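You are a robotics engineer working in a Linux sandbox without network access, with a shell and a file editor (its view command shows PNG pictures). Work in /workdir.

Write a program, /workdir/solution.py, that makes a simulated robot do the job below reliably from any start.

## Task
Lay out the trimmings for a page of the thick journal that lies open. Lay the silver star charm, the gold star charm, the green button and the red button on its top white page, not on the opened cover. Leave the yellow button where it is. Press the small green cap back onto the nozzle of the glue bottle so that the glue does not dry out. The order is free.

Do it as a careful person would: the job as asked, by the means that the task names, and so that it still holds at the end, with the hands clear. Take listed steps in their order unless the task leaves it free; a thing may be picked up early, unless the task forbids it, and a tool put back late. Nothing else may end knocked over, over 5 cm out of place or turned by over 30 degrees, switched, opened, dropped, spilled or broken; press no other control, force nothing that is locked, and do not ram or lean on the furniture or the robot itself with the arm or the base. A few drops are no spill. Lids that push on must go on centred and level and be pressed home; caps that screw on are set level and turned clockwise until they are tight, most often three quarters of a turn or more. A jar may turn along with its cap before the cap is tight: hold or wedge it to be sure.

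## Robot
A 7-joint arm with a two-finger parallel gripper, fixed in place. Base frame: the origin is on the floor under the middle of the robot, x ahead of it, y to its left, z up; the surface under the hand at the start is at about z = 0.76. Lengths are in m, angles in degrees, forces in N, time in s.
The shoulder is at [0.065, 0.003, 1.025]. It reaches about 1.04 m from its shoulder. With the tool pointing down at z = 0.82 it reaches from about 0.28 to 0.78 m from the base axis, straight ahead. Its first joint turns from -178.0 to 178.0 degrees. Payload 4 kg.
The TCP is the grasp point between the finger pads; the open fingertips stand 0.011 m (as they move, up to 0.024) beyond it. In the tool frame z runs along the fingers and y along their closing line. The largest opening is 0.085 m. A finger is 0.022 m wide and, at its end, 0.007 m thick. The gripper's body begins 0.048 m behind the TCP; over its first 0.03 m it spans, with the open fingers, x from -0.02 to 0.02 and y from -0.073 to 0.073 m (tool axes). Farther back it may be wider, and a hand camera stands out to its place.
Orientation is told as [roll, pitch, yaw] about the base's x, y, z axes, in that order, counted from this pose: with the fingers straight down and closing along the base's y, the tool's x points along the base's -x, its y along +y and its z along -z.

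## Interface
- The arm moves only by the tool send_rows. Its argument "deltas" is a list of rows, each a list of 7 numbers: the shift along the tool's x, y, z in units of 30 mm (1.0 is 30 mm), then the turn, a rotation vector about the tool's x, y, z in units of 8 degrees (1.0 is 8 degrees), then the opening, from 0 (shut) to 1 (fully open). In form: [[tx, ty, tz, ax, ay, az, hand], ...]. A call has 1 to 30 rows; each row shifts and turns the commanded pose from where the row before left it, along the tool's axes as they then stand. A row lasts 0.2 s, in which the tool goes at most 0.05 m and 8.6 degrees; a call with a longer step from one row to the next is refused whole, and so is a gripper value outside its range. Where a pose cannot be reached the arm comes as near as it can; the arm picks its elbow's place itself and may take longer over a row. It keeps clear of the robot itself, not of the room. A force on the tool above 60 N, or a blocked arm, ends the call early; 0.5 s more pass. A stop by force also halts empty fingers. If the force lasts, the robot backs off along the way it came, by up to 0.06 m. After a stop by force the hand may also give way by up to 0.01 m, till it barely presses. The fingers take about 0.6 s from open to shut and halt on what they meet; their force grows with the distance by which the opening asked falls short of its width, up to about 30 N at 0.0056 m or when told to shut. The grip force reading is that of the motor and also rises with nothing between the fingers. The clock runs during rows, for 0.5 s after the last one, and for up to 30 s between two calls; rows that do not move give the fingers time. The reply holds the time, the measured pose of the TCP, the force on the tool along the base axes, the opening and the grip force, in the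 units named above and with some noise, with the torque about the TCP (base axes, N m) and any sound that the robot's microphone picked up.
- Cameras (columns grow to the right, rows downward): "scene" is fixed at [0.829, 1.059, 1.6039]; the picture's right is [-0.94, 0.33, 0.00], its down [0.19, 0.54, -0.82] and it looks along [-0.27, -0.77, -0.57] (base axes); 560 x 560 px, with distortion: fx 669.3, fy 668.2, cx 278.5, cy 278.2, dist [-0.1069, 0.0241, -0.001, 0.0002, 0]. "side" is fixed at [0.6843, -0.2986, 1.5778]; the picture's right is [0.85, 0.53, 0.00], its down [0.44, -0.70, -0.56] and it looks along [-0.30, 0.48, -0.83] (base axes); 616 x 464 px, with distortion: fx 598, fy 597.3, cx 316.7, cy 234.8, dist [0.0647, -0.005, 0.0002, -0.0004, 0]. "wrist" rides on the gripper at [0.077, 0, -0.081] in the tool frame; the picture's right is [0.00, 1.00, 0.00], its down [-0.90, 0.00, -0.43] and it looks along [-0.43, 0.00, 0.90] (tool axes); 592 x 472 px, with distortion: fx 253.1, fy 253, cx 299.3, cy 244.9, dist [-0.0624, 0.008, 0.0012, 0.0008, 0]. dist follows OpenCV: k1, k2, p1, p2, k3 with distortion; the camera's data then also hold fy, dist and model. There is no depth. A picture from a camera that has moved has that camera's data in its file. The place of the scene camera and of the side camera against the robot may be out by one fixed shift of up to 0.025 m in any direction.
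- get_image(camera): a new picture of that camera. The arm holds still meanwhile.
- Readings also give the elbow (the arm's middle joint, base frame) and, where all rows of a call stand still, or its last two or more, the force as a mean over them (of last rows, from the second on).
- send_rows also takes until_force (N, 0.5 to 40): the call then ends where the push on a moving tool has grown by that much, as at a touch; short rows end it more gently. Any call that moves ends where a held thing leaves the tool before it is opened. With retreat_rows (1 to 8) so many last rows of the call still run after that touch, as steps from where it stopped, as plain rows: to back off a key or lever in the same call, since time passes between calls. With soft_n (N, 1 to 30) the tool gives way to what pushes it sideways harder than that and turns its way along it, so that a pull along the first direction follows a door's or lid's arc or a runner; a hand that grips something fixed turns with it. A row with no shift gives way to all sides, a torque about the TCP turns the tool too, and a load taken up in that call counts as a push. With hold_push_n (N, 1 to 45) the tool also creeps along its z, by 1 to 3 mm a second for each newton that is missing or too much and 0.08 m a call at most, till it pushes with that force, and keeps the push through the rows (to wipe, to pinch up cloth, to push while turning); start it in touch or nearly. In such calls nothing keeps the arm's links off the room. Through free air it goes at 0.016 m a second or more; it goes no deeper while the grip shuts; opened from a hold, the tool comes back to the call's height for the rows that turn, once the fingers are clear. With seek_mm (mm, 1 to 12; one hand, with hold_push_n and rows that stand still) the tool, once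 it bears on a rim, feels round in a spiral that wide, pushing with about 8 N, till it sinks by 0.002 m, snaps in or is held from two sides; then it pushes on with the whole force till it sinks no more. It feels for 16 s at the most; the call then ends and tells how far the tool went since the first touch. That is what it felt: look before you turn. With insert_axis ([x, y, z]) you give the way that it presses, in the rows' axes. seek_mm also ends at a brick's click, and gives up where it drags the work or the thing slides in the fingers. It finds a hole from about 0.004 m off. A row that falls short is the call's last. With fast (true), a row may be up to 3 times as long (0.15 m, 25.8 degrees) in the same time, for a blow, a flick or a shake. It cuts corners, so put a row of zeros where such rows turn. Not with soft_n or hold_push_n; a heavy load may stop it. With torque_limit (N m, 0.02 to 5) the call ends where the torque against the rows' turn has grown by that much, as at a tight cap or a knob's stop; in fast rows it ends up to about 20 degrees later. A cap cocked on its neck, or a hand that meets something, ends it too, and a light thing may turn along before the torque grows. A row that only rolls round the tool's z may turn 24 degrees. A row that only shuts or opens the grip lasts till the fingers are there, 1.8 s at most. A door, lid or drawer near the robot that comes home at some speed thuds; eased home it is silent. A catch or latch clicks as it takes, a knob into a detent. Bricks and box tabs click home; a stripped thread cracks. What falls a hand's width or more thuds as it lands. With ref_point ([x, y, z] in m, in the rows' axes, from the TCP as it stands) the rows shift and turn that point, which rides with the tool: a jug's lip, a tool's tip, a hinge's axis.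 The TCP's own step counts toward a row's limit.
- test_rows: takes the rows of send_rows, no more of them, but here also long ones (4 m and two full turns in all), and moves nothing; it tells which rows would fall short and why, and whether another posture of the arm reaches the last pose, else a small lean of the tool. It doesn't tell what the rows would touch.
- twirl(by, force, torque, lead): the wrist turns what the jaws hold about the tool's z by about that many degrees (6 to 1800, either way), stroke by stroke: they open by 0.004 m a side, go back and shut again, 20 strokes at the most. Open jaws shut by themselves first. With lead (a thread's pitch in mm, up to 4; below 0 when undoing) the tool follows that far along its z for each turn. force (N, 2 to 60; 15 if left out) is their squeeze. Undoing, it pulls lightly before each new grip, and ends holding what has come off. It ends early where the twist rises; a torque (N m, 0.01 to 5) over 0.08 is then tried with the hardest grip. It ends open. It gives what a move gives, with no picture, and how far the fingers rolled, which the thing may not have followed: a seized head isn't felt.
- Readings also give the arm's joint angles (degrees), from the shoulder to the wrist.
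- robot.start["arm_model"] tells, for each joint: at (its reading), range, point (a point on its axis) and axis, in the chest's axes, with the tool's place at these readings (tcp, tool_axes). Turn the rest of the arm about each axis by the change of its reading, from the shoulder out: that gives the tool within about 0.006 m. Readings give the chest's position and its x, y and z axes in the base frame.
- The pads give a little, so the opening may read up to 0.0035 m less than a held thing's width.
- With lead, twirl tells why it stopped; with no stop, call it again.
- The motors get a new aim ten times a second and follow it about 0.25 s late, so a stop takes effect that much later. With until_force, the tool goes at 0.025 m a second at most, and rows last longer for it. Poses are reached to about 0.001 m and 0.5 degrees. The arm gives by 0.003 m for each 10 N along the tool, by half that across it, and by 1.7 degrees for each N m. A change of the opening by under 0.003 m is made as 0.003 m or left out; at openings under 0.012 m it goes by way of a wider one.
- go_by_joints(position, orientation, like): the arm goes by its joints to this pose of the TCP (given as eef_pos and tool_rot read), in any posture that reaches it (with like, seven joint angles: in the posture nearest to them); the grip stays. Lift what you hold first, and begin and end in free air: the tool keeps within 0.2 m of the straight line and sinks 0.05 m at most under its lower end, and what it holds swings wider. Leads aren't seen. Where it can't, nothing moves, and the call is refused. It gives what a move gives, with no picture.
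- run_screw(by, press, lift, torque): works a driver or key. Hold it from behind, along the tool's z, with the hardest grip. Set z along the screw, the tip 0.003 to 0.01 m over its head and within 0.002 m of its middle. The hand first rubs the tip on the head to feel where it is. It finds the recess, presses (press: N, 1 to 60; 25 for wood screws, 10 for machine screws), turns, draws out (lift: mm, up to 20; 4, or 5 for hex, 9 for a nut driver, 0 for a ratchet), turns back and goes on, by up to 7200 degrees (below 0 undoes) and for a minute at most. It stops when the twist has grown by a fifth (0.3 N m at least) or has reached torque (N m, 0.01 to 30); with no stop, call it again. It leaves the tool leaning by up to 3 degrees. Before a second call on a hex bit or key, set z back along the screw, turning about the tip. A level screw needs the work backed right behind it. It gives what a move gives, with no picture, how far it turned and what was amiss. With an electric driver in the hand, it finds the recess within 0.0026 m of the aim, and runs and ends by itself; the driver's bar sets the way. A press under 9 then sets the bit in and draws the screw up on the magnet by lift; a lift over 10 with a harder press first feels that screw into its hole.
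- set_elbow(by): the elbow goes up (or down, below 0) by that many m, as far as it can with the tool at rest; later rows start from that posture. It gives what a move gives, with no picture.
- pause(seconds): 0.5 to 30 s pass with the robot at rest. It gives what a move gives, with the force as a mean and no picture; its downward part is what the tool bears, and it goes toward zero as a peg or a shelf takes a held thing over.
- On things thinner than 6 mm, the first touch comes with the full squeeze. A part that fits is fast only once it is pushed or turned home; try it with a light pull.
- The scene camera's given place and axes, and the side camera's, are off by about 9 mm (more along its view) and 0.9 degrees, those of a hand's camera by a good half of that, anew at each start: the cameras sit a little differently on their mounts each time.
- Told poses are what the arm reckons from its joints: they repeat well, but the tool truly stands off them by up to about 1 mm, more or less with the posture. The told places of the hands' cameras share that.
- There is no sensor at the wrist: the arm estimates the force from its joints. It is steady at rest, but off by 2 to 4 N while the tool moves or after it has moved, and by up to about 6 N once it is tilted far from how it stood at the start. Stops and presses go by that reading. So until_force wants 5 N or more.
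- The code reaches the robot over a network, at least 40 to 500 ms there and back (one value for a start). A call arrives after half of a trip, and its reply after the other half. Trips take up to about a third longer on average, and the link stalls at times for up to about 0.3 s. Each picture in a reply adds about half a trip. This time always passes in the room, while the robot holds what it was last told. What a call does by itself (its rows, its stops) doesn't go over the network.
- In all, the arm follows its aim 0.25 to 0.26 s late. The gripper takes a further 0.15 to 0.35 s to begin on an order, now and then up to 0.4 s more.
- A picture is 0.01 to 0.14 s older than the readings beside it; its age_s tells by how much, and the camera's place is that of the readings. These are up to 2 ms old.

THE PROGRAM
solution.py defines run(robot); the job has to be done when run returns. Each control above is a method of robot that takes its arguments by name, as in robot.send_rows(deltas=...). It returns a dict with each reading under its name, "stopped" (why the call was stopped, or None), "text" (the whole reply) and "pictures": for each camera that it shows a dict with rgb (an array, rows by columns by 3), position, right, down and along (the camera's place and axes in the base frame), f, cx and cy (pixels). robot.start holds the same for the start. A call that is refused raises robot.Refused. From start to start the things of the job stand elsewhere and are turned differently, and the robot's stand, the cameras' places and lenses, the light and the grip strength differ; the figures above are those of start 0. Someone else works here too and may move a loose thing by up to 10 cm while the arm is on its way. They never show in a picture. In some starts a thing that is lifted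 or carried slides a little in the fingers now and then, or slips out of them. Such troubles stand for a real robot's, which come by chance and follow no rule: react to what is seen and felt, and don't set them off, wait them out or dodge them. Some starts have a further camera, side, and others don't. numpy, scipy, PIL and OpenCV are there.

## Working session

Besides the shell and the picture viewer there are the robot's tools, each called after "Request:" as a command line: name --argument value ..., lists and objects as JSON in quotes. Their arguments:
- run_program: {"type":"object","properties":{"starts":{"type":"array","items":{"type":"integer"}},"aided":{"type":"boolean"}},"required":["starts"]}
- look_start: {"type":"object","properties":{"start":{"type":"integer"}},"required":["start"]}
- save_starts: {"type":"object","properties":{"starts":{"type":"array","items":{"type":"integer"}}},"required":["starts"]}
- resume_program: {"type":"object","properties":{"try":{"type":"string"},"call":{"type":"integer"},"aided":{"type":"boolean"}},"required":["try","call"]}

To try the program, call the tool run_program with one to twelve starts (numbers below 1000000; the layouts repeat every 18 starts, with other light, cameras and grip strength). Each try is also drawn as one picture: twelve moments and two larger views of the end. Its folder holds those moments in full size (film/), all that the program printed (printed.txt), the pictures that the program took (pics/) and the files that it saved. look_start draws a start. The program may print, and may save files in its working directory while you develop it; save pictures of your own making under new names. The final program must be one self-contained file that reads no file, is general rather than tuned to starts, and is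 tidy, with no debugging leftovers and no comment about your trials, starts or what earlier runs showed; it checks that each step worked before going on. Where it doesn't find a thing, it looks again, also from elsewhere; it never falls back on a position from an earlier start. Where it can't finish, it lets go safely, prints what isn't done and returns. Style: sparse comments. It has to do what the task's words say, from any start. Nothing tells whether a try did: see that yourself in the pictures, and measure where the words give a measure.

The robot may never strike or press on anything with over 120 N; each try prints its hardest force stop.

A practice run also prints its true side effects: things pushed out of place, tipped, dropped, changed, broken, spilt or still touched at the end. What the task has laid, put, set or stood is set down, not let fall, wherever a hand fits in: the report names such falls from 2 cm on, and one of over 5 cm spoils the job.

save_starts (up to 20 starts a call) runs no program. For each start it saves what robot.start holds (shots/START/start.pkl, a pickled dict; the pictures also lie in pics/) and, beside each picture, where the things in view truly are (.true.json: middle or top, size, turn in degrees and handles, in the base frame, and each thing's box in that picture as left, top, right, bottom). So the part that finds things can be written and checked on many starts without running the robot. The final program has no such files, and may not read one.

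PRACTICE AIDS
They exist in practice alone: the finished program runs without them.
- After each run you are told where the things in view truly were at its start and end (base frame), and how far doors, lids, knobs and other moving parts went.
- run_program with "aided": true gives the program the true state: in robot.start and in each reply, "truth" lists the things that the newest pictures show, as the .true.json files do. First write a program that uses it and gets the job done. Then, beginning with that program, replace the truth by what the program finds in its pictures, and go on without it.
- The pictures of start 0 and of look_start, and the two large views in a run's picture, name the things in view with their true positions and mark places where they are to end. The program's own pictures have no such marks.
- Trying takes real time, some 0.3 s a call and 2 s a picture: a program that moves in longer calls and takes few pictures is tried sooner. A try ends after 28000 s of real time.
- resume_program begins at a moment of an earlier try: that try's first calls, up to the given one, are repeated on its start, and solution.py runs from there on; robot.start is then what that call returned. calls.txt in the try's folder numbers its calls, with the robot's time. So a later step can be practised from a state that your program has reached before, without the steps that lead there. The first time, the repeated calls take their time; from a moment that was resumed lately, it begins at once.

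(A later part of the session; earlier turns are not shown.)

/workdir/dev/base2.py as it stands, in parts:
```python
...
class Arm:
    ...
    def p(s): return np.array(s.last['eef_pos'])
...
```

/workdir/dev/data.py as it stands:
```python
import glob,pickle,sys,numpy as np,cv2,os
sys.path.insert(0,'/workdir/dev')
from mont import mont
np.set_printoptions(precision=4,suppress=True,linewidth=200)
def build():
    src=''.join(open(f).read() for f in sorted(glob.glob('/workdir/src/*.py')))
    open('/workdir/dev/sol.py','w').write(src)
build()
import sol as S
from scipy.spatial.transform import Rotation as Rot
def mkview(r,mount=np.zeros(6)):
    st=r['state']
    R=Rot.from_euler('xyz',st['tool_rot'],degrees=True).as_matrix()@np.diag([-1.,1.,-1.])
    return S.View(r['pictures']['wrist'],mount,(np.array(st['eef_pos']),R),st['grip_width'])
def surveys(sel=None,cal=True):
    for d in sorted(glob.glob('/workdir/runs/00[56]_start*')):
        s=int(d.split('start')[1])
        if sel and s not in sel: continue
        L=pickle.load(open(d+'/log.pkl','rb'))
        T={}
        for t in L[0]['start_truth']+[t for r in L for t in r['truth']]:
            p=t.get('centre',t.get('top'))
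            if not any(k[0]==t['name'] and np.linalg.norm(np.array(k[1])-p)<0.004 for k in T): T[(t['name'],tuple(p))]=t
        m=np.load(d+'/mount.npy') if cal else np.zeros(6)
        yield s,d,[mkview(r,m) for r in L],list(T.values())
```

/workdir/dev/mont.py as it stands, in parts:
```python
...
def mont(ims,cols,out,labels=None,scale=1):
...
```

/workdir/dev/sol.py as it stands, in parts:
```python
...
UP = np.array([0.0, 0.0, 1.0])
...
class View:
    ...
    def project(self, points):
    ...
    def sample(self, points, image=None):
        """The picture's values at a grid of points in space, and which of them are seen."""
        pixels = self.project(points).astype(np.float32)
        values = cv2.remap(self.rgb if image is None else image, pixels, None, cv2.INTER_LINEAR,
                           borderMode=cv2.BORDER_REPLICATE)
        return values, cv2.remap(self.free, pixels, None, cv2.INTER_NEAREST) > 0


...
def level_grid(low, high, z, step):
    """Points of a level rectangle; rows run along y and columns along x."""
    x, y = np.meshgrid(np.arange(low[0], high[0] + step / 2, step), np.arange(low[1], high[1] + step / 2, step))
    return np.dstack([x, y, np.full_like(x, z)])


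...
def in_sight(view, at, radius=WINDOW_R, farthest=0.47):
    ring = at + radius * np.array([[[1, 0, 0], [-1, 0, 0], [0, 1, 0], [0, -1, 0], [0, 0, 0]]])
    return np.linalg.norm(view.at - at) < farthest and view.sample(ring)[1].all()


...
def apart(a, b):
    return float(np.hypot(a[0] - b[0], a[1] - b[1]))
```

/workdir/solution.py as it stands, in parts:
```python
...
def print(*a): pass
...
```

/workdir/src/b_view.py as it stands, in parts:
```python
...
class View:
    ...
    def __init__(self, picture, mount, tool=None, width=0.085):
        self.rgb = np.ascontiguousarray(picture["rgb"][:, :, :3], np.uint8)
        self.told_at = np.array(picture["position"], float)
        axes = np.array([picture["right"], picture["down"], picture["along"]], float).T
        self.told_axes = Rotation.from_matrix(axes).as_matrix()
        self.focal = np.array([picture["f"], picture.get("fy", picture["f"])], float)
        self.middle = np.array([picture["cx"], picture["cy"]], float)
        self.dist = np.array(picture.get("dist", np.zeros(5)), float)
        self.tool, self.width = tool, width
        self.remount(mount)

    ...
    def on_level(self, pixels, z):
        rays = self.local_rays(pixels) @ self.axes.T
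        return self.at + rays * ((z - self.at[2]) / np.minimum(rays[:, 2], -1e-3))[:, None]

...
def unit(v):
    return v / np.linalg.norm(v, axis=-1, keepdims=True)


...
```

```bash
cd /workdir; cat > dev/t_show.py <<'E'
from data import *
import sys
for s,d,V,T in surveys([int(sys.argv[1])]):
    ims=[]
    for v in V[:12]:
        im=v.rgb.copy()
        c,_=cv2.findContours(1-v.free,cv2.RETR_EXTERNAL,cv2.CHAIN_APPROX_NONE)
        cv2.drawContours(im,c,-1,(255,0,255),1)
        ims.append(im)
    mont(ims,4,'/workdir/v.png',None,0.8)
    for t in T: print({k:(np.round(v,3).tolist() if isinstance(v,(list,float)) and not (isinstance(v,list) and v and isinstance(v[0],dict)) else v) for k,v in t.items() if k!='box'})
E
cat dev/mont.py; cd dev; python t_show.py 18
```

```text
import cv2,sys,numpy as np
def mont(ims,cols,out,labels=None,scale=1):
    h=max(i.shape[0] for i in ims);w=max(i.shape[1] for i in ims)
    rows=(len(ims)+cols-1)//cols
    M=np.zeros((rows*h,cols*w,3),np.uint8)
    for k,i in enumerate(ims):
        r,c=divmod(k,cols);M[r*h:r*h+i.shape[0],c*w:c*w+i.shape[1]]=i
        if labels: cv2.putText(M,str(labels[k]),(c*w+3,r*h+14),0,0.45,(0,0,255),1)
    if scale!=1: M=cv2.resize(M,None,fx=scale,fy=scale,interpolation=cv2.INTER_AREA if scale<1 else cv2.INTER_CUBIC)
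    cv2.imwrite(out,M)
if __name__=='__main__':
    fs=sys.argv[3:]
    mont([cv2.imread(f) for f in fs],int(sys.argv[2]),sys.argv[1],[f.split('/')[-1] for f in fs])
{'name': 'star charm', 'centre': [0.402, 0.028, 0.761], 'size': [0.022, 0.023, 0.003], 'yaw': 16.0, 'tilt': 0, 'foot_top_z': [0.76, 0.763]}
{'name': "journal's first page", 'top': [0.729, 0.163, 0.822], 'size': [0.096, 0.15], 'yaw': 162.0}
{'name': 'button', 'centre': [0.469, -0.004, 0.762], 'size': [0.022, 0.021, 0.004], 'yaw': 71.0, 'tilt': 0, 'foot_top_z': [0.76, 0.764]}
{'name': 'button', 'centre': [0.32, 0.214, 0.762], 'size': [0.022, 0.021, 0.004], 'yaw': -123.0, 'tilt': 0, 'foot_top_z': [0.76, 0.764]}
{'name': 'star charm', 'centre': [0.329, 0.18, 0.761], 'size': [0.022, 0.023, 0.003], 'yaw': 136.0, 'tilt': 0, 'foot_top_z': [0.76, 0.763]}
{'name': 'glue bottle', 'centre': [0.504, 0.405, 0.845], 'size': [0.038, 0.038, 0.17], 'yaw': -77.0, 'tilt': 0, 'foot_top_z': [0.76, 0.93]}
{'name': 'glue cap', 'centre': [0.42, 0.211, 0.771], 'size': [0.014, 0.014, 0.021], 'yaw': -90.0, 'tilt': 0, 'foot_top_z': [0.76, 0.781]}
{'name': 'eraser', 'centre': [0.57, 0.45, 0.766], 'size': [0.062, 0.022, 0.012], 'yaw': -70.0, 'tilt': 0, 'foot_top_z': [0.76, 0.772]}
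{'name': 'button', 'centre': [0.485, 0.061, 0.762], 'size': [0.022, 0.021, 0.004], 'yaw': -90.0, 'tilt': 0, 'foot_top_z': [0.76, 0.764]}
{'name': 'first journal insert', 'centre': [0.736, 0.162, 0.817], 'handles': [[0.677, 0.18, 0.819]], 'moves': 'turns', 'axis': [0.3, 0.95, 0.0], 'pivot': [0.793, 0.146, 0.812], 'now': -0.0, 'shut_open': [0.0, 180.0]}
{'name': 'second journal insert', 'centre': [0.734, 0.16, 0.806], 'handles': [[0.675, 0.18, 0.808]], 'moves': 'turns', 'axis': [0.3, 0.95, 0.0], 'pivot': [0.793, 0.146, 0.8], 'now': -0.0, 'shut_open': [0.0, 175.0]}
{'name': 'third journal insert', 'centre': [0.731, 0.161, 0.794], 'handles': [[0.67, 0.181, 0.796]], 'moves': 'turns', 'axis': [0.3, 0.95, 0.0], 'pivot': [0.793, 0.146, 0.788], 'now': -0.0, 'shut_open': [0.0, 160.0]}
{'name': 'journal', 'centre': [0.735, 0.167, 0.78], 'size': [0.17, 0.224, 0.014], 'yaw': 147.0, 'tilt': 0, 'foot_top_z': [0.773, 0.787]}
{'name': 'blank hang tag', 'centre': [0.585, 0.58, 0.761], 'size': [0.11, 0.06, 0.002], 'yaw': -88.0, 'tilt': 0, 'foot_top_z': [0.76, 0.762]}
{'name': 'blank hang tag', 'centre': [0.665, 0.58, 0.761], 'size': [0.11, 0.06, 0.002], 'yaw': -94.0, 'tilt': 0, 'foot_top_z': [0.76, 0.762]}
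{'name': 'journal cover', 'centre': [0.847, 0.123, 0.815], 'handles': [[0.901, 0.105, 0.809]], 'moves': 'turns', 'axis': [0.3, 0.95, 0.0], 'pivot': [0.793, 0.146, 0.824], 'now': 185.8, 'shut_open': [0.0, 190.0]}
{'name': 'seahorse chipboard shape', 'centre': [0.61, -0.051, 0.775], 'size': [0.029, 0.071, 0.001], 'yaw': -90.0, 'tilt': 0, 'foot_top_z': [0.774, 0.775]}
{'name': 'lighthouse chipboard shape', 'centre': [0.612, -0.08, 0.775], 'size': [0.028, 0.071, 0.001], 'yaw': -90.0, 'tilt': 0, 'foot_top_z': [0.774, 0.775]}
{'name': 'sailing boat chipboard shape', 'centre': [0.598, -0.117, 0.775], 'size': [0.044, 0.04, 0.001], 'yaw': -90.0, 'tilt': 0, 'foot_top_z': [0.774, 0.775]}
{'name': 'kelp chipboard shape', 'centre': [0.6, -0.161, 0.775], 'size': [0.037, 0.037, 0.001], 'yaw': -90.0, 'tilt': 0, 'foot_top_z': [0.774, 0.775]}
{'name': 'jellyfish chipboard shape', 'centre': [0.705, -0.058, 0.775], 'size': [0.054, 0.101, 0.001], 'yaw': -90.0, 'tilt': 0, 'foot_top_z': [0.774, 0.775]}
{'name': 'starfish sticker', 'centre': [0.621, -0.242, 0.774], 'corners': [[0.651, -0.268, 0.774], [0.651, -0.216, 0.774], [0.601, -0.216, 0.774], [0.601, -0.268, 0.774]], 'top_z': 0.774, 'own_corners': [[0.601, -0.216, 0.774], [0.601, -0.268, 0.774], [0.651, -0.268, 0.774], [0.651, -0.216, 0.774]], 'lies_open': 1.0}
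{'name': 'kelp sticker', 'centre': [0.593, -0.304, 0.774], 'corners': [[0.607, -0.332, 0.774], [0.607, -0.275, 0.774], [0.579, -0.275, 0.774], [0.579, -0.332, 0.774]], 'top_z': 0.774, 'own_corners': [[0.579, -0.275, 0.774], [0.579, -0.332, 0.774], [0.607, -0.332, 0.774], [0.607, -0.275, 0.774]], 'lies_open': 1.0}
{'name': 'fair winds sticker', 'centre': [0.626, -0.304, 0.774], 'corners': [[0.638, -0.332, 0.774], [0.638, -0.275, 0.774], [0.614, -0.275, 0.774], [0.614, -0.332, 0.774]], 'top_z': 0.774, 'own_corners': [[0.614, -0.275, 0.774], [0.614, -0.332, 0.774], [0.638, -0.332, 0.774], [0.638, -0.275, 0.774]], 'lies_open': 1.0}
{'name': 'herring sticker', 'centre': [0.67, -0.305, 0.774], 'corners': [[0.694, -0.333, 0.774], [0.694, -0.277, 0.774], [0.646, -0.277, 0.774], [0.646, -0.333, 0.774]], 'top_z': 0.774, 'own_corners': [[0.646, -0.277, 0.774], [0.646, -0.333, 0.774], [0.694, -0.333, 0.774], [0.694, -0.277, 0.774]], 'lies_open': 1.0}
{'name': 'rope border sticker', 'centre': [0.721, -0.195, 0.774], 'corners': [[0.865, -0.2, 0.774], [0.865, -0.189, 0.774], [0.578, -0.189, 0.774], [0.578, -0.2, 0.774]], 'top_z': 0.774, 'own_corners': [[0.578, -0.189, 0.774], [0.578, -0.2, 0.774], [0.865, -0.2, 0.774], [0.865, -0.189, 0.774]], 'lies_open': 1.0}
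{'name': 'wave border sticker', 'centre': [0.721, -0.207, 0.774], 'corners': [[0.865, -0.213, 0.774], [0.865, -0.202, 0.774], [0.578, -0.202, 0.774], [0.578, -0.213, 0.774]], 'top_z': 0.774, 'own_corners': [[0.578, -0.202, 0.774], [0.578, -0.213, 0.774], [0.865, -0.213, 0.774], [0.865, -0.202, 0.774]], 'lies_open': 1.0}
{'name': 'bone folder', 'centre': [0.6, -0.521, 0.776], 'size': [0.151, 0.02, 0.006], 'yaw': -78.0, 'tilt': 0, 'foot_top_z': [0.773, 0.779]}
{'name': 'anchor sticker', 'centre': [0.725, -0.306, 0.774], 'corners': [[0.749, -0.322, 0.774], [0.749, -0.289, 0.774], [0.701, -0.289, 0.774], [0.701, -0.322, 0.774]], 'top_z': 0.774, 'own_corners': [[0.701, -0.289, 0.774], [0.701, -0.322, 0.774], [0.749, -0.322, 0.774], [0.749, -0.289, 0.774]], 'lies_open': 1.0}
{'name': 'sticker sheet', 'centre': [0.717, -0.263, 0.773], 'corners': [[0.87, -0.339, 0.773], [0.87, -0.187, 0.773], [0.565, -0.187, 0.773], [0.565, -0.339, 0.773]], 'top_z': 0.773, 'own_corners': [[0.565, -0.187, 0.773], [0.565, -0.339, 0.773], [0.87, -0.339, 0.773], [0.87, -0.187, 0.773]], 'lies_open': 1.0}
{'name': 'blank hang tag', 'centre': [0.74, 0.58, 0.761], 'size': [0.11, 0.06, 0.002], 'yaw': -87.0, 'tilt': 0, 'foot_top_z': [0.76, 0.762]}
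{'name': 'trinket box lid', 'centre': [0.923, 0.121, 0.804], 'handles': [[0.888, 0.139, 0.804]], 'moves': 'turns', 'axis': [0.16, 0.99, 0.0], 'pivot': [0.958, 0.116, 0.801], 'now': -0.0, 'shut_open': [0.0, 110.0]}
{'name': 'wooden trinket box', 'centre': [0.923, 0.121, 0.787], 'size': [0.1, 0.07, 0.028], 'yaw': -99.0, 'tilt': 0, 'foot_top_z': [0.773, 0.801]}
{'name': 'striped paper square', 'centre': [0.772, -0.081, 0.777], 'corners': [[0.798, -0.094, 0.777], [0.785, -0.055, 0.777], [0.746, -0.068, 0.777], [0.76, -0.107, 0.777]], 'top_z': 0.777, 'own_corners': [[0.746, -0.068, 0.777], [0.76, -0.107, 0.777], [0.798, -0.094, 0.777], [0.785, -0.055, 0.777]], 'lies_open': 1.0}
{'name': 'octopus paper square', 'centre': [0.774, -0.08, 0.776], 'corners': [[0.8, -0.066, 0.776], [0.76, -0.055, 0.776], [0.749, -0.094, 0.776], [0.788, -0.106, 0.776]], 'top_z': 0.776, 'own_corners': [[0.76, -0.055, 0.776], [0.749, -0.094, 0.776], [0.788, -0.106, 0.776], [0.8, -0.066, 0.776]], 'lies_open': 1.0}
```

View /workdir/v.png

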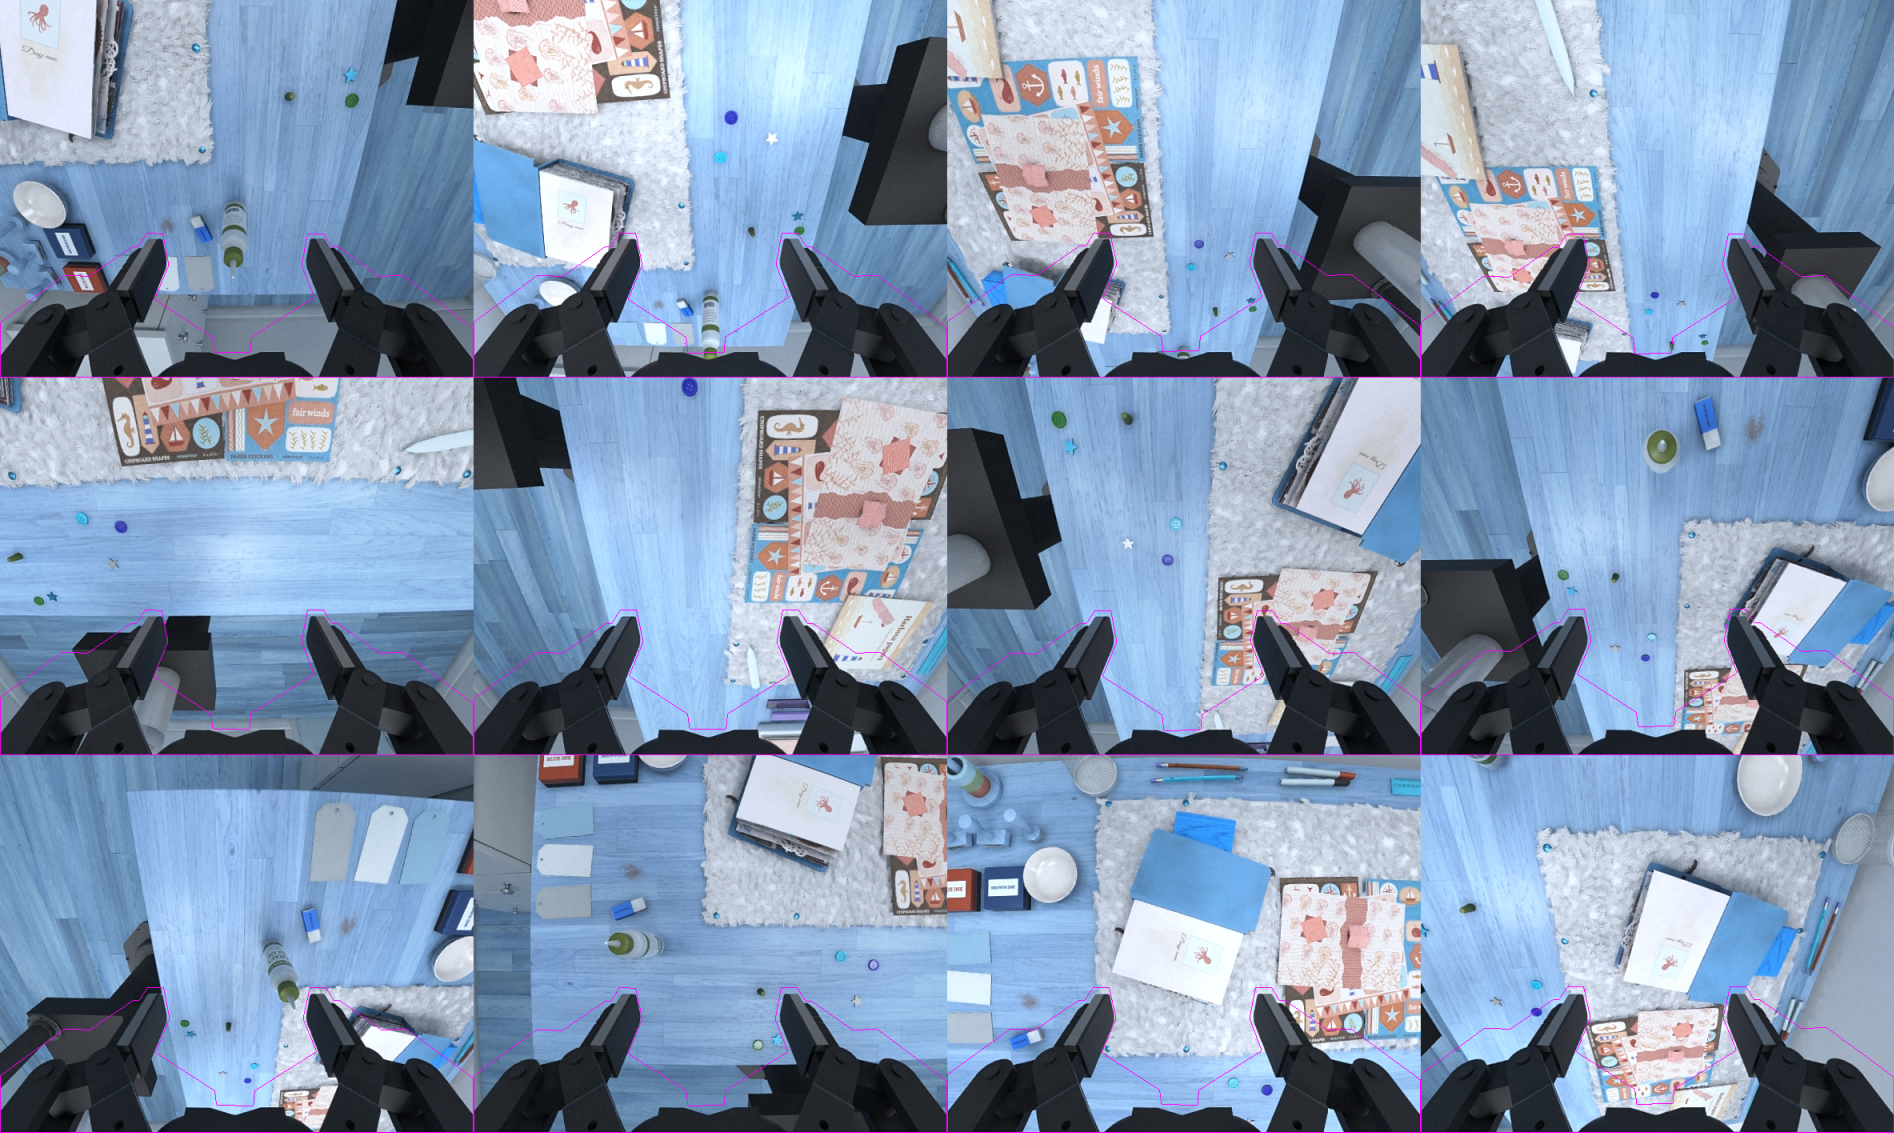

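```bash
cd /workdir; cat >> dev/data.py <<'E'
def show(ims,cols,labels=None,scale=1,out='/workdir/v.png'):
    mont([np.ascontiguousarray((i if i.ndim==3 else np.dstack([i]*3))[:,:,::-1]).astype(np.uint8) for i in ims],cols,out,labels,scale)
def tr(T,name): return [t for t in T if t['name']==name]
E
cat > dev/t_col.py <<'E'
from data import *
ims=[]
for s,d,V,T in surveys():
    cap=np.array(tr(T,'glue cap')[0]['centre']); b=np.array(tr(T,'glue bottle')[0]['centre']); pg=tr(T,"journal's first page")[0]; cv=np.array(tr(T,'journal cover')[0]['centre'])
    def col(p,r=0.002,vs=V):
        o=[]
        for v in vs:
            if S.in_sight(v,np.array(p),r):
                g=S.level_grid(np.array(p)-r,np.array(p)+r,p[2],r/3); o.append(np.median(v.sample(g)[0].reshape(-1,3),0))
        return np.median(o,0).astype(int) if o else None
    btn=[col(t['centre'],0.006) for t in tr(T,'button')]
    gb=max(btn,key=lambda c:c[1]/c[0])
    print(s,'cap',col(cap),'collar',col([b[0],b[1],0.9],0.008),'gb',gb,'page',col(pg['top'],0.04,V[10:]),'kraft',col(cv,0.03,V[10:]),'mat',col([0.66,-0.42,0.773],0.03),'wood',col([0.42,0.1,0.76],0.05),np.round(pg['top'],3),pg['yaw'])
    for p,n in((cap,20),(b+[0,0,0.03],45)):
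        vs=sorted([v for v in V if S.in_sight(v,p,0.02)],key=lambda v:np.linalg.norm(v.at-p))[:3]
        for v in vs:
            if s<26: ims.append(cv2.resize(cv2.getRectSubPix(v.rgb,(2*n+1,2*n+1),tuple(v.project(p))),(200,200),interpolation=cv2.INTER_CUBIC))
show(ims,9)
E
cd dev; python t_col.py
```

```text
18 cap [56 82 65] collar [ 68 103  87] gb [ 66 117  57] page [254 244 237] kraft [220 162 104] mat [214 200 191] wood [227 184 149] [0.729 0.163 0.822] 162.0
19 cap [42 72 60] collar [ 72 123 115] gb [ 63 109  69] page [208 224 230] kraft [182 154 104] mat [164 174 176] wood [182 171 146] [0.769 0.149 0.84 ] 14.0
20 cap [58 83 68] collar [ 86 139 127] gb [104 146  97] page [251 243 244] kraft [202 153 101] mat [206 199 199] wood [229 191 159] [0.715 0.171 0.822] -142.0
21 cap [52 80 66] collar [ 70 114 103] gb [ 79 133  75] page [229 227 230] kraft [196 156 105] mat [195 194 194] wood [201 171 142] [0.746 0.143 0.834] 106.0
22 cap [55 84 70] collar [ 88 132 118] gb [ 88 129  88] page [229 227 231] kraft [182 142  91] mat [222 221 221] wood [217 183 150] [0.715 0.124 0.835] -74.0
23 cap [52 82 67] collar [ 68 112 101] gb [ 88 135  84] page [225 219 220] kraft [198 151  99] mat [194 189 188] wood [219 184 151] [0.704 0.222 0.838] -27.0
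24 cap [50 84 69] collar [ 72 115 103] gb [123 157 119] page [230 231 232] kraft [176 136  87] mat [202 203 202] wood [207 176 145] [0.716 0.074 0.835] -74.0
25 cap [52 92 80] collar [ 81 133 126] gb [ 93 151 107] page [222 241 253] kraft [195 167 117] mat [180 195 203] wood [213 199 172] [0.77  0.183 0.835] -60.0
26 cap [52 84 76] collar [ 75 123 117] gb [105 146 113] page [211 211 221] kraft [177 141 100] mat [188 187 195] wood [205 175 153] [0.667 0.243 0.833] 71.0
27 cap [41 67 56] collar [ 75 105  97] gb [ 77 124  78] page [203 201 205] kraft [161 124  82] mat [170 169 170] wood [193 163 134] [0.766 0.18  0.822] -151.0
28 cap [56 89 73] collar [ 62 108  95] gb [ 67 120  67] page [223 225 224] kraft [183 145  93] mat [184 186 184] wood [201 177 149] [0.716 0.124 0.835] -74.0
29 cap [60 84 65] collar [ 84 125 107] gb [ 68 109  57] page [206 194 189] kraft [187 139  88] mat [175 164 155] wood [197 157 123] [0.759 0.235 0.835] 104.0
30 cap [62 94 79] collar [ 79 124 112] gb [ 79 126  79] page [224 229 235] kraft [187 149  97] mat [194 195 193] wood [214 185 153] [0.705 0.139 0.836] -29.0
31 cap [49 82 74] collar [ 80 125 122] gb [ 91 140 101] page [211 215 234] kraft [181 148 105] mat [183 189 201] wood [208 185 167] [0.743 0.196 0.835] 5.0
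32 cap [ 64 104  96] collar [ 69 117 110] gb [ 74 123  79] page [215 223 233] kraft [179 148 103] mat [170 177 183] wood [193 172 148] [0.772 0.237 0.836] -49.0
33 cap [49 81 69] collar [ 76 121 114] gb [ 79 133  85] page [224 227 233] kraft [198 162 113] mat [193 196 199] wood [191 167 141] [0.766 0.169 0.835] 91.0
34 cap [ 66 105  92] collar [ 80 130 117] gb [114 150 112] page [228 225 226] kraft [184 142  92] mat [187 186 185] wood [222 188 155] [0.73  0.198 0.836] -87.0
35 cap [42 69 58] collar [ 69 107 100] gb [ 81 123  82] page [202 198 206] kraft [171 134  93] mat [166 163 167] wood [181 152 130] [0.679 0.132 0.834] 107.0
```

View /workdir/v.png

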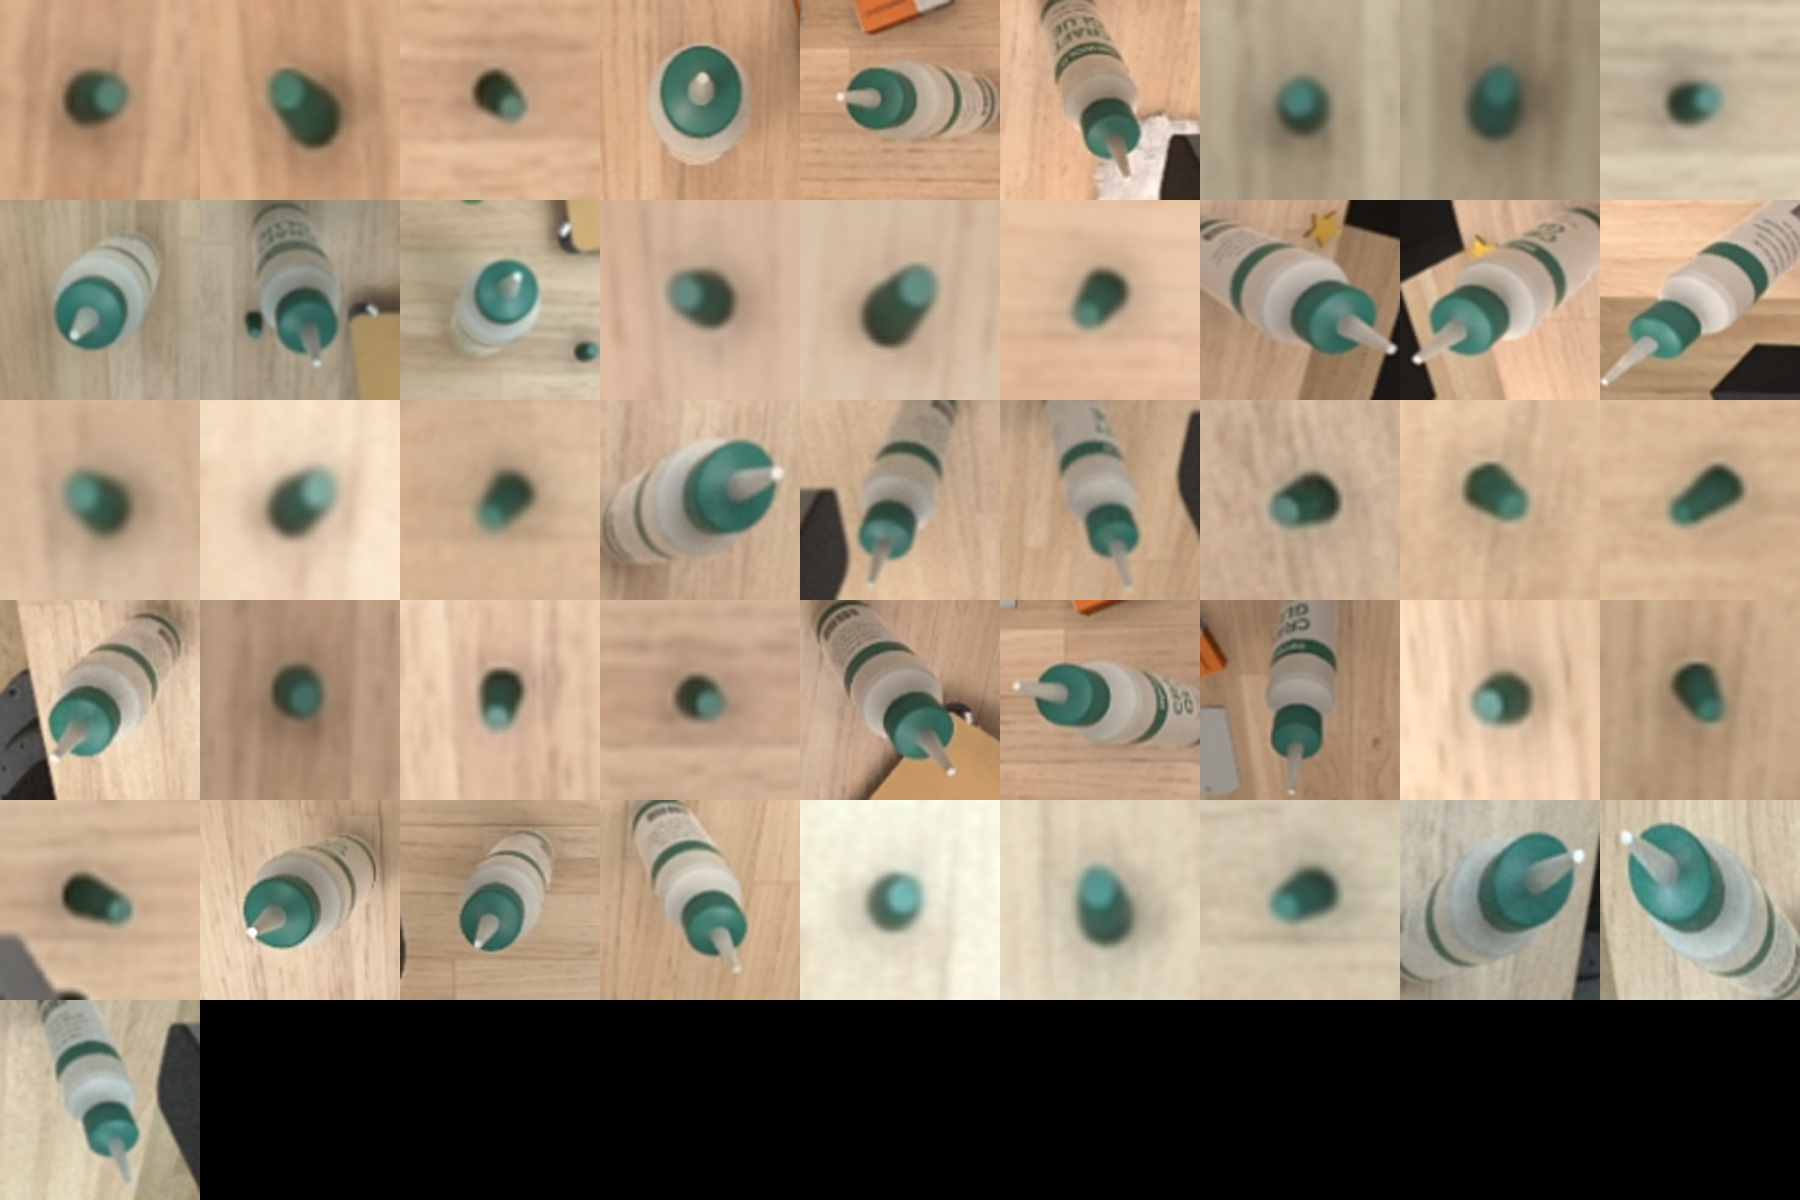

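```bash
cd /workdir; cat > src/d_solid.py <<'E'


# ---------------------------------------------------------------- cap and bottle

# Outlines of turned parts as (radius, height over the foot).
CAP = ((0.007, 0.0), (0.0045, 0.021))
COLLAR = ((0.014, 0.13), (0.014, 0.145), (0.005, 0.151))
ROUND = np.stack([f(np.radians(np.arange(0, 360, 15))) for f in (np.cos, np.sin)], 1)


def green_blobs(view):
    """Green patches of a picture, each with its reach in every direction of ROUND."""
    if view.blobs is not None:
        return view.blobs
    soft = cv2.GaussianBlur(np.float32(view.rgb), (0, 0), 0.7)
    r, g, b = np.moveaxis(soft, 2, 0)
    seeds = ((g - r) > 0.08 * (g + r + 25)) & (g > 0.9 * b) & (view.free > 0)
    # This is near zero on the green plastic in any shade, so an edge lies at half of what is behind it.
    pale = view.rgb[:, :, 0] - np.float32(0.6) * view.rgb[:, :, 1]
    behind = cv2.dilate(r - 0.6 * g, np.ones((7, 7), np.uint8))
    count, labels, stats, centres = cv2.connectedComponentsWithStats(np.uint8(seeds))
    open_space = cv2.erode(view.free, np.ones((5, 5), np.uint8), borderValue=0)
    view.blobs = []
    for label in range(1, count):
        left, top, wide, high, area = stats[label]
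        if not 15 <= area <= 20000:
            continue
        left, top = max(left - 4, 0), max(top - 4, 0)
        window = np.s_[top:top + high + 8, left:left + wide + 8]
        own = np.uint8(labels[window] == label)
        near = cv2.dilate(own, cv2.getStructuringElement(cv2.MORPH_ELLIPSE, (5, 5)))
        inside = np.where(near > 0, np.maximum(behind[window], 30) * 0.5 - pale[window], -20)
        inside = np.where(behind[window] < 30, own * 40.0 - 20, inside)
        fine = cv2.resize(np.float32(inside), None, fx=4, fy=4, interpolation=cv2.INTER_LINEAR)
        points = cv2.findNonZero(np.uint8(fine > 0))
        if points is None:
            continue
        hull = np.float32((cv2.convexHull(points)[:, 0] + 0.5) / 4 - 0.5 + (left, top))
        size = cv2.contourArea(hull)
        if size > 10 and (fine > 0).sum() / 16 > 0.6 * size:
            ends = hull[(hull @ ROUND.T).argmax(0)]
            col, row = np.clip(ends.round().astype(int), 0, np.array(labels.shape[::-1]) - 1).T
            view.blobs.append(dict(view=view, hull=hull, size=size, middle=ends.mean(0), reach=(ends * ROUND).sum(1),
                                   sure=open_space[row, col] > 0))
    return view.blobs


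def turned_part(profile, foot, axis=UP):
    across = unit(np.cross(axis, [0.3, 0.1, 0.05]))
    ring = ROUND @ np.array([across, np.cross(axis, across)])
    return np.concatenate([foot + height * axis + radius * ring for radius, height in profile])


def overlap(blob, points):
    outline = cv2.convexHull(np.float32(blob["view"].project(points)))
    common = cv2.intersectConvexConvex(outline, blob["hull"])[0]
    return common / (cv2.contourArea(outline) + blob["size"] - common)


def lying_axis(heading):
    slope = (CAP[0][0] - CAP[1][0]) / CAP[1][1]
    return unit(np.array([np.cos(heading), np.sin(heading), -slope]))


def weigh_solid(views, profile, middle, heading=None, firm=0.01):
    """Fit a turned part near `middle`: upright, or lying toward a heading. Its height holds to about `firm`."""
    half = (profile[0][1] + profile[-1][1]) / 2

    def posed(x):
        axis = UP if heading is None else lying_axis(x[3] * 100)
        return turned_part(profile, x[:3] - half * axis, axis)

    def residuals(x):
        points = posed(x)
        misses = [((b["view"].project(points) @ ROUND.T).max(0) - b["reach"]) for b in blobs]
        misses = [(m - np.median(m[b["sure"]]) * 0.7)[b["sure"]] for m, b in zip(misses, blobs)]
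        return np.concatenate(misses + [[(x[2] - middle[2]) / firm * 0.7]])

    x = np.array(middle if heading is None else [*middle, heading / 100], float)
    views = [v for v in views if in_sight(v, x[:3], profile[0][0], 0.55)]
    for least in (0.08, 0.45):
        blobs = []
        for view in views:
            spot = view.project(x[:3])
            near = [b for b in green_blobs(view) if np.linalg.norm(b["middle"] - spot) < 60 and b["sure"].sum() > 12]
            best = max(near, key=lambda b: overlap(b, posed(x)), default=None)
            if best is not None and overlap(best, posed(x)) > least:
                blobs.append(best)
        if not blobs:
            return None
        x = least_squares(residuals, x, x_scale=0.001, loss="soft_l1", f_scale=0.5, xtol=1e-5, max_nfev=30).x
    scores = sorted((overlap(b, posed(x)) for b in blobs), reverse=True) + [0.0] * (len(views) - len(blobs))
    return dict(at=x[:3], heading=None if heading is None else x[3] * 100, votes=len(blobs),
                score=float(np.mean(scores[:max(1, round(len(views) * 0.6))])))


def hints_of_solid(views, profile, z, low, high):
    """Places on a level at which green patches of about the part's size coincide."""
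    half = (profile[0][1] + profile[-1][1]) / 2
    hints = []
    for view in views:
        for blob in green_blobs(view):
            at = view.on_level(blob["middle"], z)[0]
            if (low <= at[:2]).all() and (at[:2] <= high).all() and np.linalg.norm(at - view.at) < 0.55:
                if overlap(blob, turned_part(profile, at - half * UP)) > 0.35:
                    hints.append(at)
    places = []
    for at in hints:
        alike = [h for h in hints if apart(h, at) < 0.012]
        if len(alike) >= min(2, len(views)) and all(apart(at, p) > 0.012 for p in places):
            places.append(np.median(alike, 0))
    return places
E
sed -i 's/        self.tool, self.width = tool, width/        self.tool, self.width, self.blobs = tool, width, None/' src/b_view.py
cat > dev/t_solid.py <<'E'
from data import *
import time
from scipy.optimize import least_squares
lo,hi=np.array([0.2,-0.6]),np.array([0.95,0.7])
CB=[];BB=[]
for s,d,V,T in surveys():
    cap=np.array(tr(T,'glue cap')[0]['centre']); b=np.array(tr(T,'glue bottle')[0]['centre'])
    t0=time.time(); o=[]
    for prof,z,true,acc in ((S.CAP,0.7705,cap,CB),(S.COLLAR,0.9005,b,BB)):
        for p in S.hints_of_solid(V,prof,z,lo,hi):
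            f=S.weigh_solid(V,prof,p)
            if f:
                ok=S.apart(f['at'],true)<0.01
                o.append(f"{f['score']*100:.0f}/{f['votes']}"+(str(((f['at']-[*true[:2],z])*1000).round(1)) if ok else '!'+str(f['at'].round(2))))
                if ok:
                    P=S.turned_part(prof,f['at']-(prof[0][1]+prof[-1][1])/2*S.UP)
                    acc+=[(bl,f['at']) for v in V for bl in S.green_blobs(v) if S.overlap(bl,P)>0.7 and bl['sure'].all()]
        o.append('|')
    print(s,' '.join(o),round(time.time()-t0,1))
for prof,acc in ((S.CAP,CB),(S.COLLAR,BB)):
    def res(x):
        pr=x.reshape(-1,2)
        return np.concatenate([(bl['view'].project(S.turned_part(pr,np.array([*at[:2],0.76])))@S.ROUND.T).max(0)-bl['reach'] for bl,at in acc])
    r=least_squares(res,np.ravel(prof),x_scale=0.001,loss='soft_l1',f_scale=0.5)
    print(r.x.reshape(-1,2),np.median(np.abs(r.fun)),len(acc))
E
cd dev; python t_solid.py
```

```text
18 85/9[-0.1 -0.9  0.4] 60/5![0.32 0.21 0.76] | 79/4[-0.3 -1.1 -1. ] | 0.3
19 81/9[-0.5  0.6 -0.4] 59/5![0.63 0.27 0.76] | 79/5[-0.   0.5 -1.7] | 0.3
20 79/7[-0.4  0.2  1.7] 66/4![ 0.39 -0.25  0.76] | 78/3[-1.1  0.3 -1. ] | 0.3
21 73/7[-1.6 -0.4  0.6] 63/3![ 0.39 -0.37  0.76] | 76/4[-1.5 -0.5 -1.5] | 0.3
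22 60/8![0.44 0.01 0.76] 83/6[ 0.2 -1.1  0.5] | | 0.2
23 85/8[-0.2 -1.2  0.3] 59/6![0.5  0.02 0.76] | 79/3[-0.1 -1.3 -0.6] | 0.3
24 86/9[-1.  -0.5 -0.5] 46/4![0.51 0.   0.76] | 79/4[-1.1 -0.1 -1.8] 79/4[-1.  -0.3 -1.3] | 0.3
25 83/9[ 0.2 -0.2  0. ] 57/3![ 0.52 -0.24  0.76] | 80/4[ 0.7 -0.4 -1.7] | 0.3
26 84/7[-0.9 -0.1 -0.7] 60/7![0.48 0.06 0.76] 60/7![0.48 0.06 0.76] | 88/2[-0.7 -0.4 -0.1] | 0.3
27 86/10[0.1 0.4 0.5] 56/3![ 0.5  -0.18  0.76] | 81/3[-0.5 -0.4 -1.7] | 0.3
28 82/7[-0.7  0.6  0. ] 60/8![0.46 0.09 0.76] | 78/3[-0.4  0.5 -1.8] | 0.3
29 74/8[0.5 0.1 0.4] 62/6![ 0.38 -0.04  0.76] 61/7![ 0.38 -0.04  0.76] | 86/2[ 0.2  0.3 -0.7] | 0.3
30 71/6[-0.4 -0.6  0.6] 62/9![ 0.44 -0.05  0.76] | 79/4[-1.1 -0.4 -1.1] | 0.3
31 85/9[ 1.   0.5 -0.2] 57/3![ 0.51 -0.23  0.76] | 82/4[ 0.8  0.3 -0.7] | 0.3
32 83/6[ 1.  -0.4 -0.9] 58/4![0.49 0.32 0.76] | 80/3[ 1.3 -0.5 -2.1] | 0.3
33 82/8[ 0.5  0.1 -0.3] 57/3![ 0.55 -0.18  0.76] | 78/6[ 0.5 -0.4 -1.9] | 0.3
34 85/7[-0.  -0.8 -0.3] 56/6![ 0.51 -0.02  0.76] | 80/5[ 0.1 -0.1 -1.2] | 0.3
35 86/5[-0.   1.2  0.2] 60/7![0.52 0.06 0.76] | 97/1![0.35 0.15 0.88] | 0.3
[[0.0061 0.0005]
 [0.0039 0.0203]] 0.18608867638388915 135
[[0.0123 0.1298]
 [0.0127 0.1423]
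 [0.0052 0.1468]] 0.31072361414440053 59
```

```bash
cd /workdir; sed -i 's/^CAP = .*/CAP = ((0.0062, 0.0004), (0.004, 0.0205))/; s/^COLLAR = .*/COLLAR = ((0.0125, 0.13), (0.0127, 0.1423), (0.0052, 0.147))/' src/d_solid.py; sed -i 's/0.9005/0.8985/' dev/t_solid.py; cd dev; python t_solid.py; cat > t_b.py <<'E'
from data import *
ims=[]
for s,d,V,T in surveys([22,35,26]):
    b=np.array(tr(T,'glue bottle')[0]['centre']);b[2]=0.9; print(b)
    for i,v in enumerate(V):
        px=v.project(b)
        if 0<px[0]<592 and 0<px[1]<472:
            im=v.rgb.copy()
            for bl in S.green_blobs(v): cv2.polylines(im,[(bl['hull']*16).astype(np.int32)],True,(255,0,0),1,shift=4)
            ims.append(cv2.resize(cv2.getRectSubPix(im,(100,100),tuple(px)),(200,200),interpolation=cv2.INTER_CUBIC))
show(ims,8)
E
python t_b.py
```

```text
18 93/9[-0.2 -0.9  0.2] 55/5![0.32 0.21 0.76] | 98/4[-0.  -1.1  0.3] | 0.3
19 94/9[-0.5  0.6 -0.6] 52/5![0.63 0.27 0.76] | 97/5[-0.2  0.3 -0.2] 97/5[-0.2  0.3 -0.2] | 0.3
20 92/7[-0.5  0.3  1.6] 57/4![ 0.39 -0.25  0.76] | 98/3[-0.5  0.3  0.9] | 0.3
21 87/7[-1.6 -0.4  0.4] 58/3![ 0.39 -0.37  0.76] | 94/4[-1.3 -0.5  0.5] | 0.3
22 55/7![0.44 0.01 0.76] 95/6[ 0.2 -1.1  0.4] | | 0.2
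23 95/8[-0.2 -1.1  0.1] 55/6![0.5  0.02 0.76] | 97/3[-0.4 -1.2  0.7] | 0.3
24 94/9[-0.9 -0.5 -0.6] 50/5![0.51 0.   0.76] 39/3![0.51 0.   0.76] | 98/4[-0.9 -0.3  0.1] | 0.3
25 95/9[ 0.2 -0.2 -0.2] 36/2![ 0.52 -0.24  0.76] | 98/4[ 0.3 -0.3 -0.5] | 0.3
26 94/7[-0.8 -0.1 -0.9] 55/6![0.48 0.06 0.76] 55/6![0.48 0.06 0.76] | 95/2[-0.3 -0.2  1. ] | 0.3
27 93/10[0.1 0.3 0.2] 37/2![ 0.5  -0.18  0.76] | 97/3[-0.1 -0.   0.1] | 0.3
28 94/7[-0.7  0.6 -0.1] 56/7![0.46 0.09 0.76] | 98/3[-0.7  0.5 -0.2] | 0.3
29 87/8[0.6 0.2 0.2] 57/6![ 0.38 -0.04  0.76] 55/7![ 0.38 -0.04  0.76] | 95/2[0.7 0.1 1.5] | 0.3
30 88/6[-0.5 -0.7  0.2] 57/7![ 0.44 -0.05  0.76] | 96/4[-0.8 -0.5  0.5] | 0.3
31 95/9[ 1.   0.5 -0.3] 36/2![ 0.51 -0.23  0.76] | 98/4[0.5 0.4 0.2] | 0.2
32 95/6[ 0.9 -0.4 -1.1] 41/3![0.49 0.32 0.76] | 98/3[ 1.  -0.6  0. ] | 0.3
33 94/8[ 0.6  0.  -0.4] 37/2![ 0.55 -0.18  0.76] | 96/6[ 0.7 -0.3 -0.5] | 0.3
34 95/7[ 0.  -0.7 -0.6] 51/5![ 0.51 -0.02  0.76] 51/5![ 0.51 -0.02  0.76] | 98/5[-0.  -0.2  0.3] | 0.4
35 95/5[0.  1.2 0.1] 54/5![0.52 0.06 0.76] | 99/1[0.5 0.5 0.9] | 0.3
[[0.0061 0.0005]
 [0.0039 0.0203]] 0.20132888883304023 148
[[0.0123 0.1298]
 [0.0127 0.1424]
 [0.0036 0.1477]] 0.24216339908440432 61
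[0.365 0.466 0.9  ]
[0.35  0.279 0.9  ]
[0.367 0.148 0.9  ]
```

View /workdir/v.png

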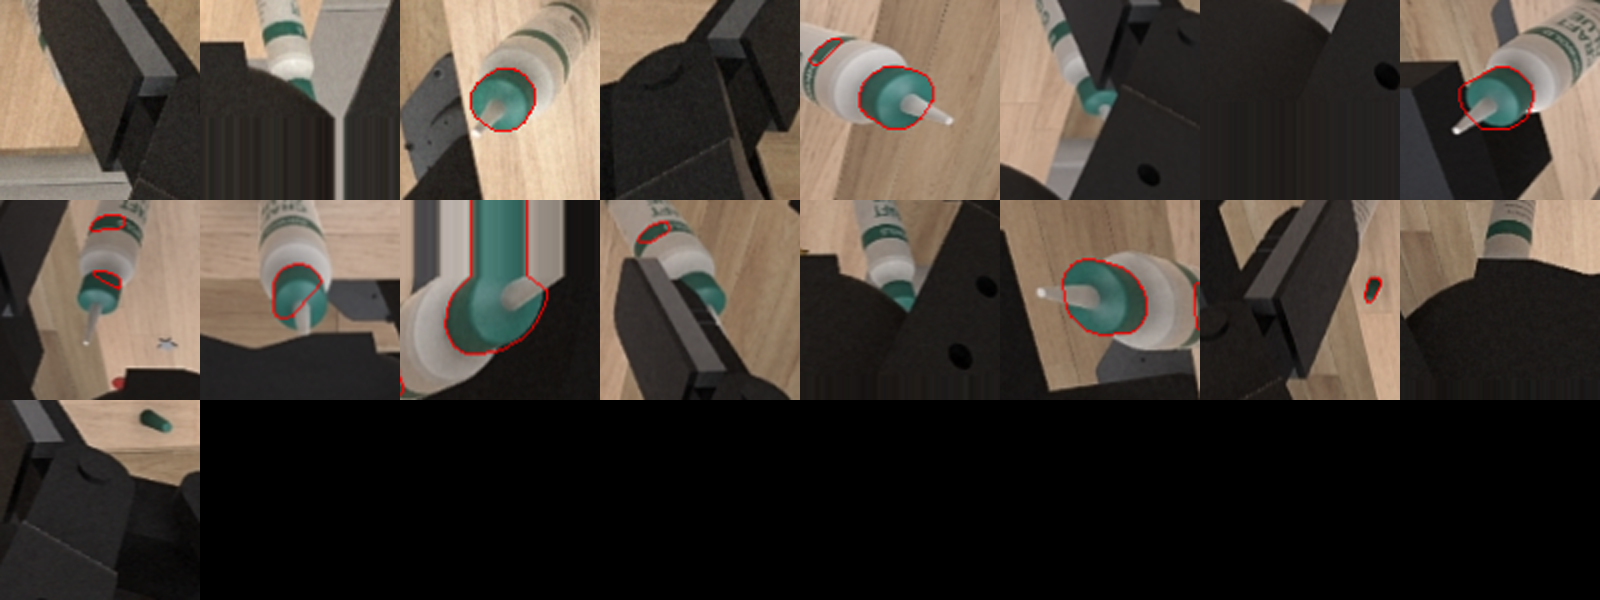

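```bash
cd /workdir; cat > dev/t_p.py <<'E'
from data import *
ims=[]
for s,d,V,T in surveys([18,19,21,22,25,26,29,31,33,35]):
    pg=tr(T,"journal's first page")[0]; c=np.array(pg['top']); a=np.radians(pg['yaw'])
    u=np.array([np.cos(a),np.sin(a),0]); w=np.array([-np.sin(a),np.cos(a),0])
    x,y=np.meshgrid(np.arange(-0.22,0.12,0.001),np.arange(-0.14,0.14,0.001))
    for v in V[11:13]:
        g=c+x[...,None]*u+y[...,None]*w; g[...,2]=0.826
        im,seen=v.sample(g); im=im.copy(); im[~seen]//=3
        cv2.rectangle(im,(220-55,140-85),(220+55,140+85),(255,0,0),1)
        cv2.rectangle(im,(220-185,140-105),(220-62,140+105),(0,0,255),1)
        ims.append(im)
show(ims,5)
E
cd dev; python t_p.py
```

```text
(no output)
```

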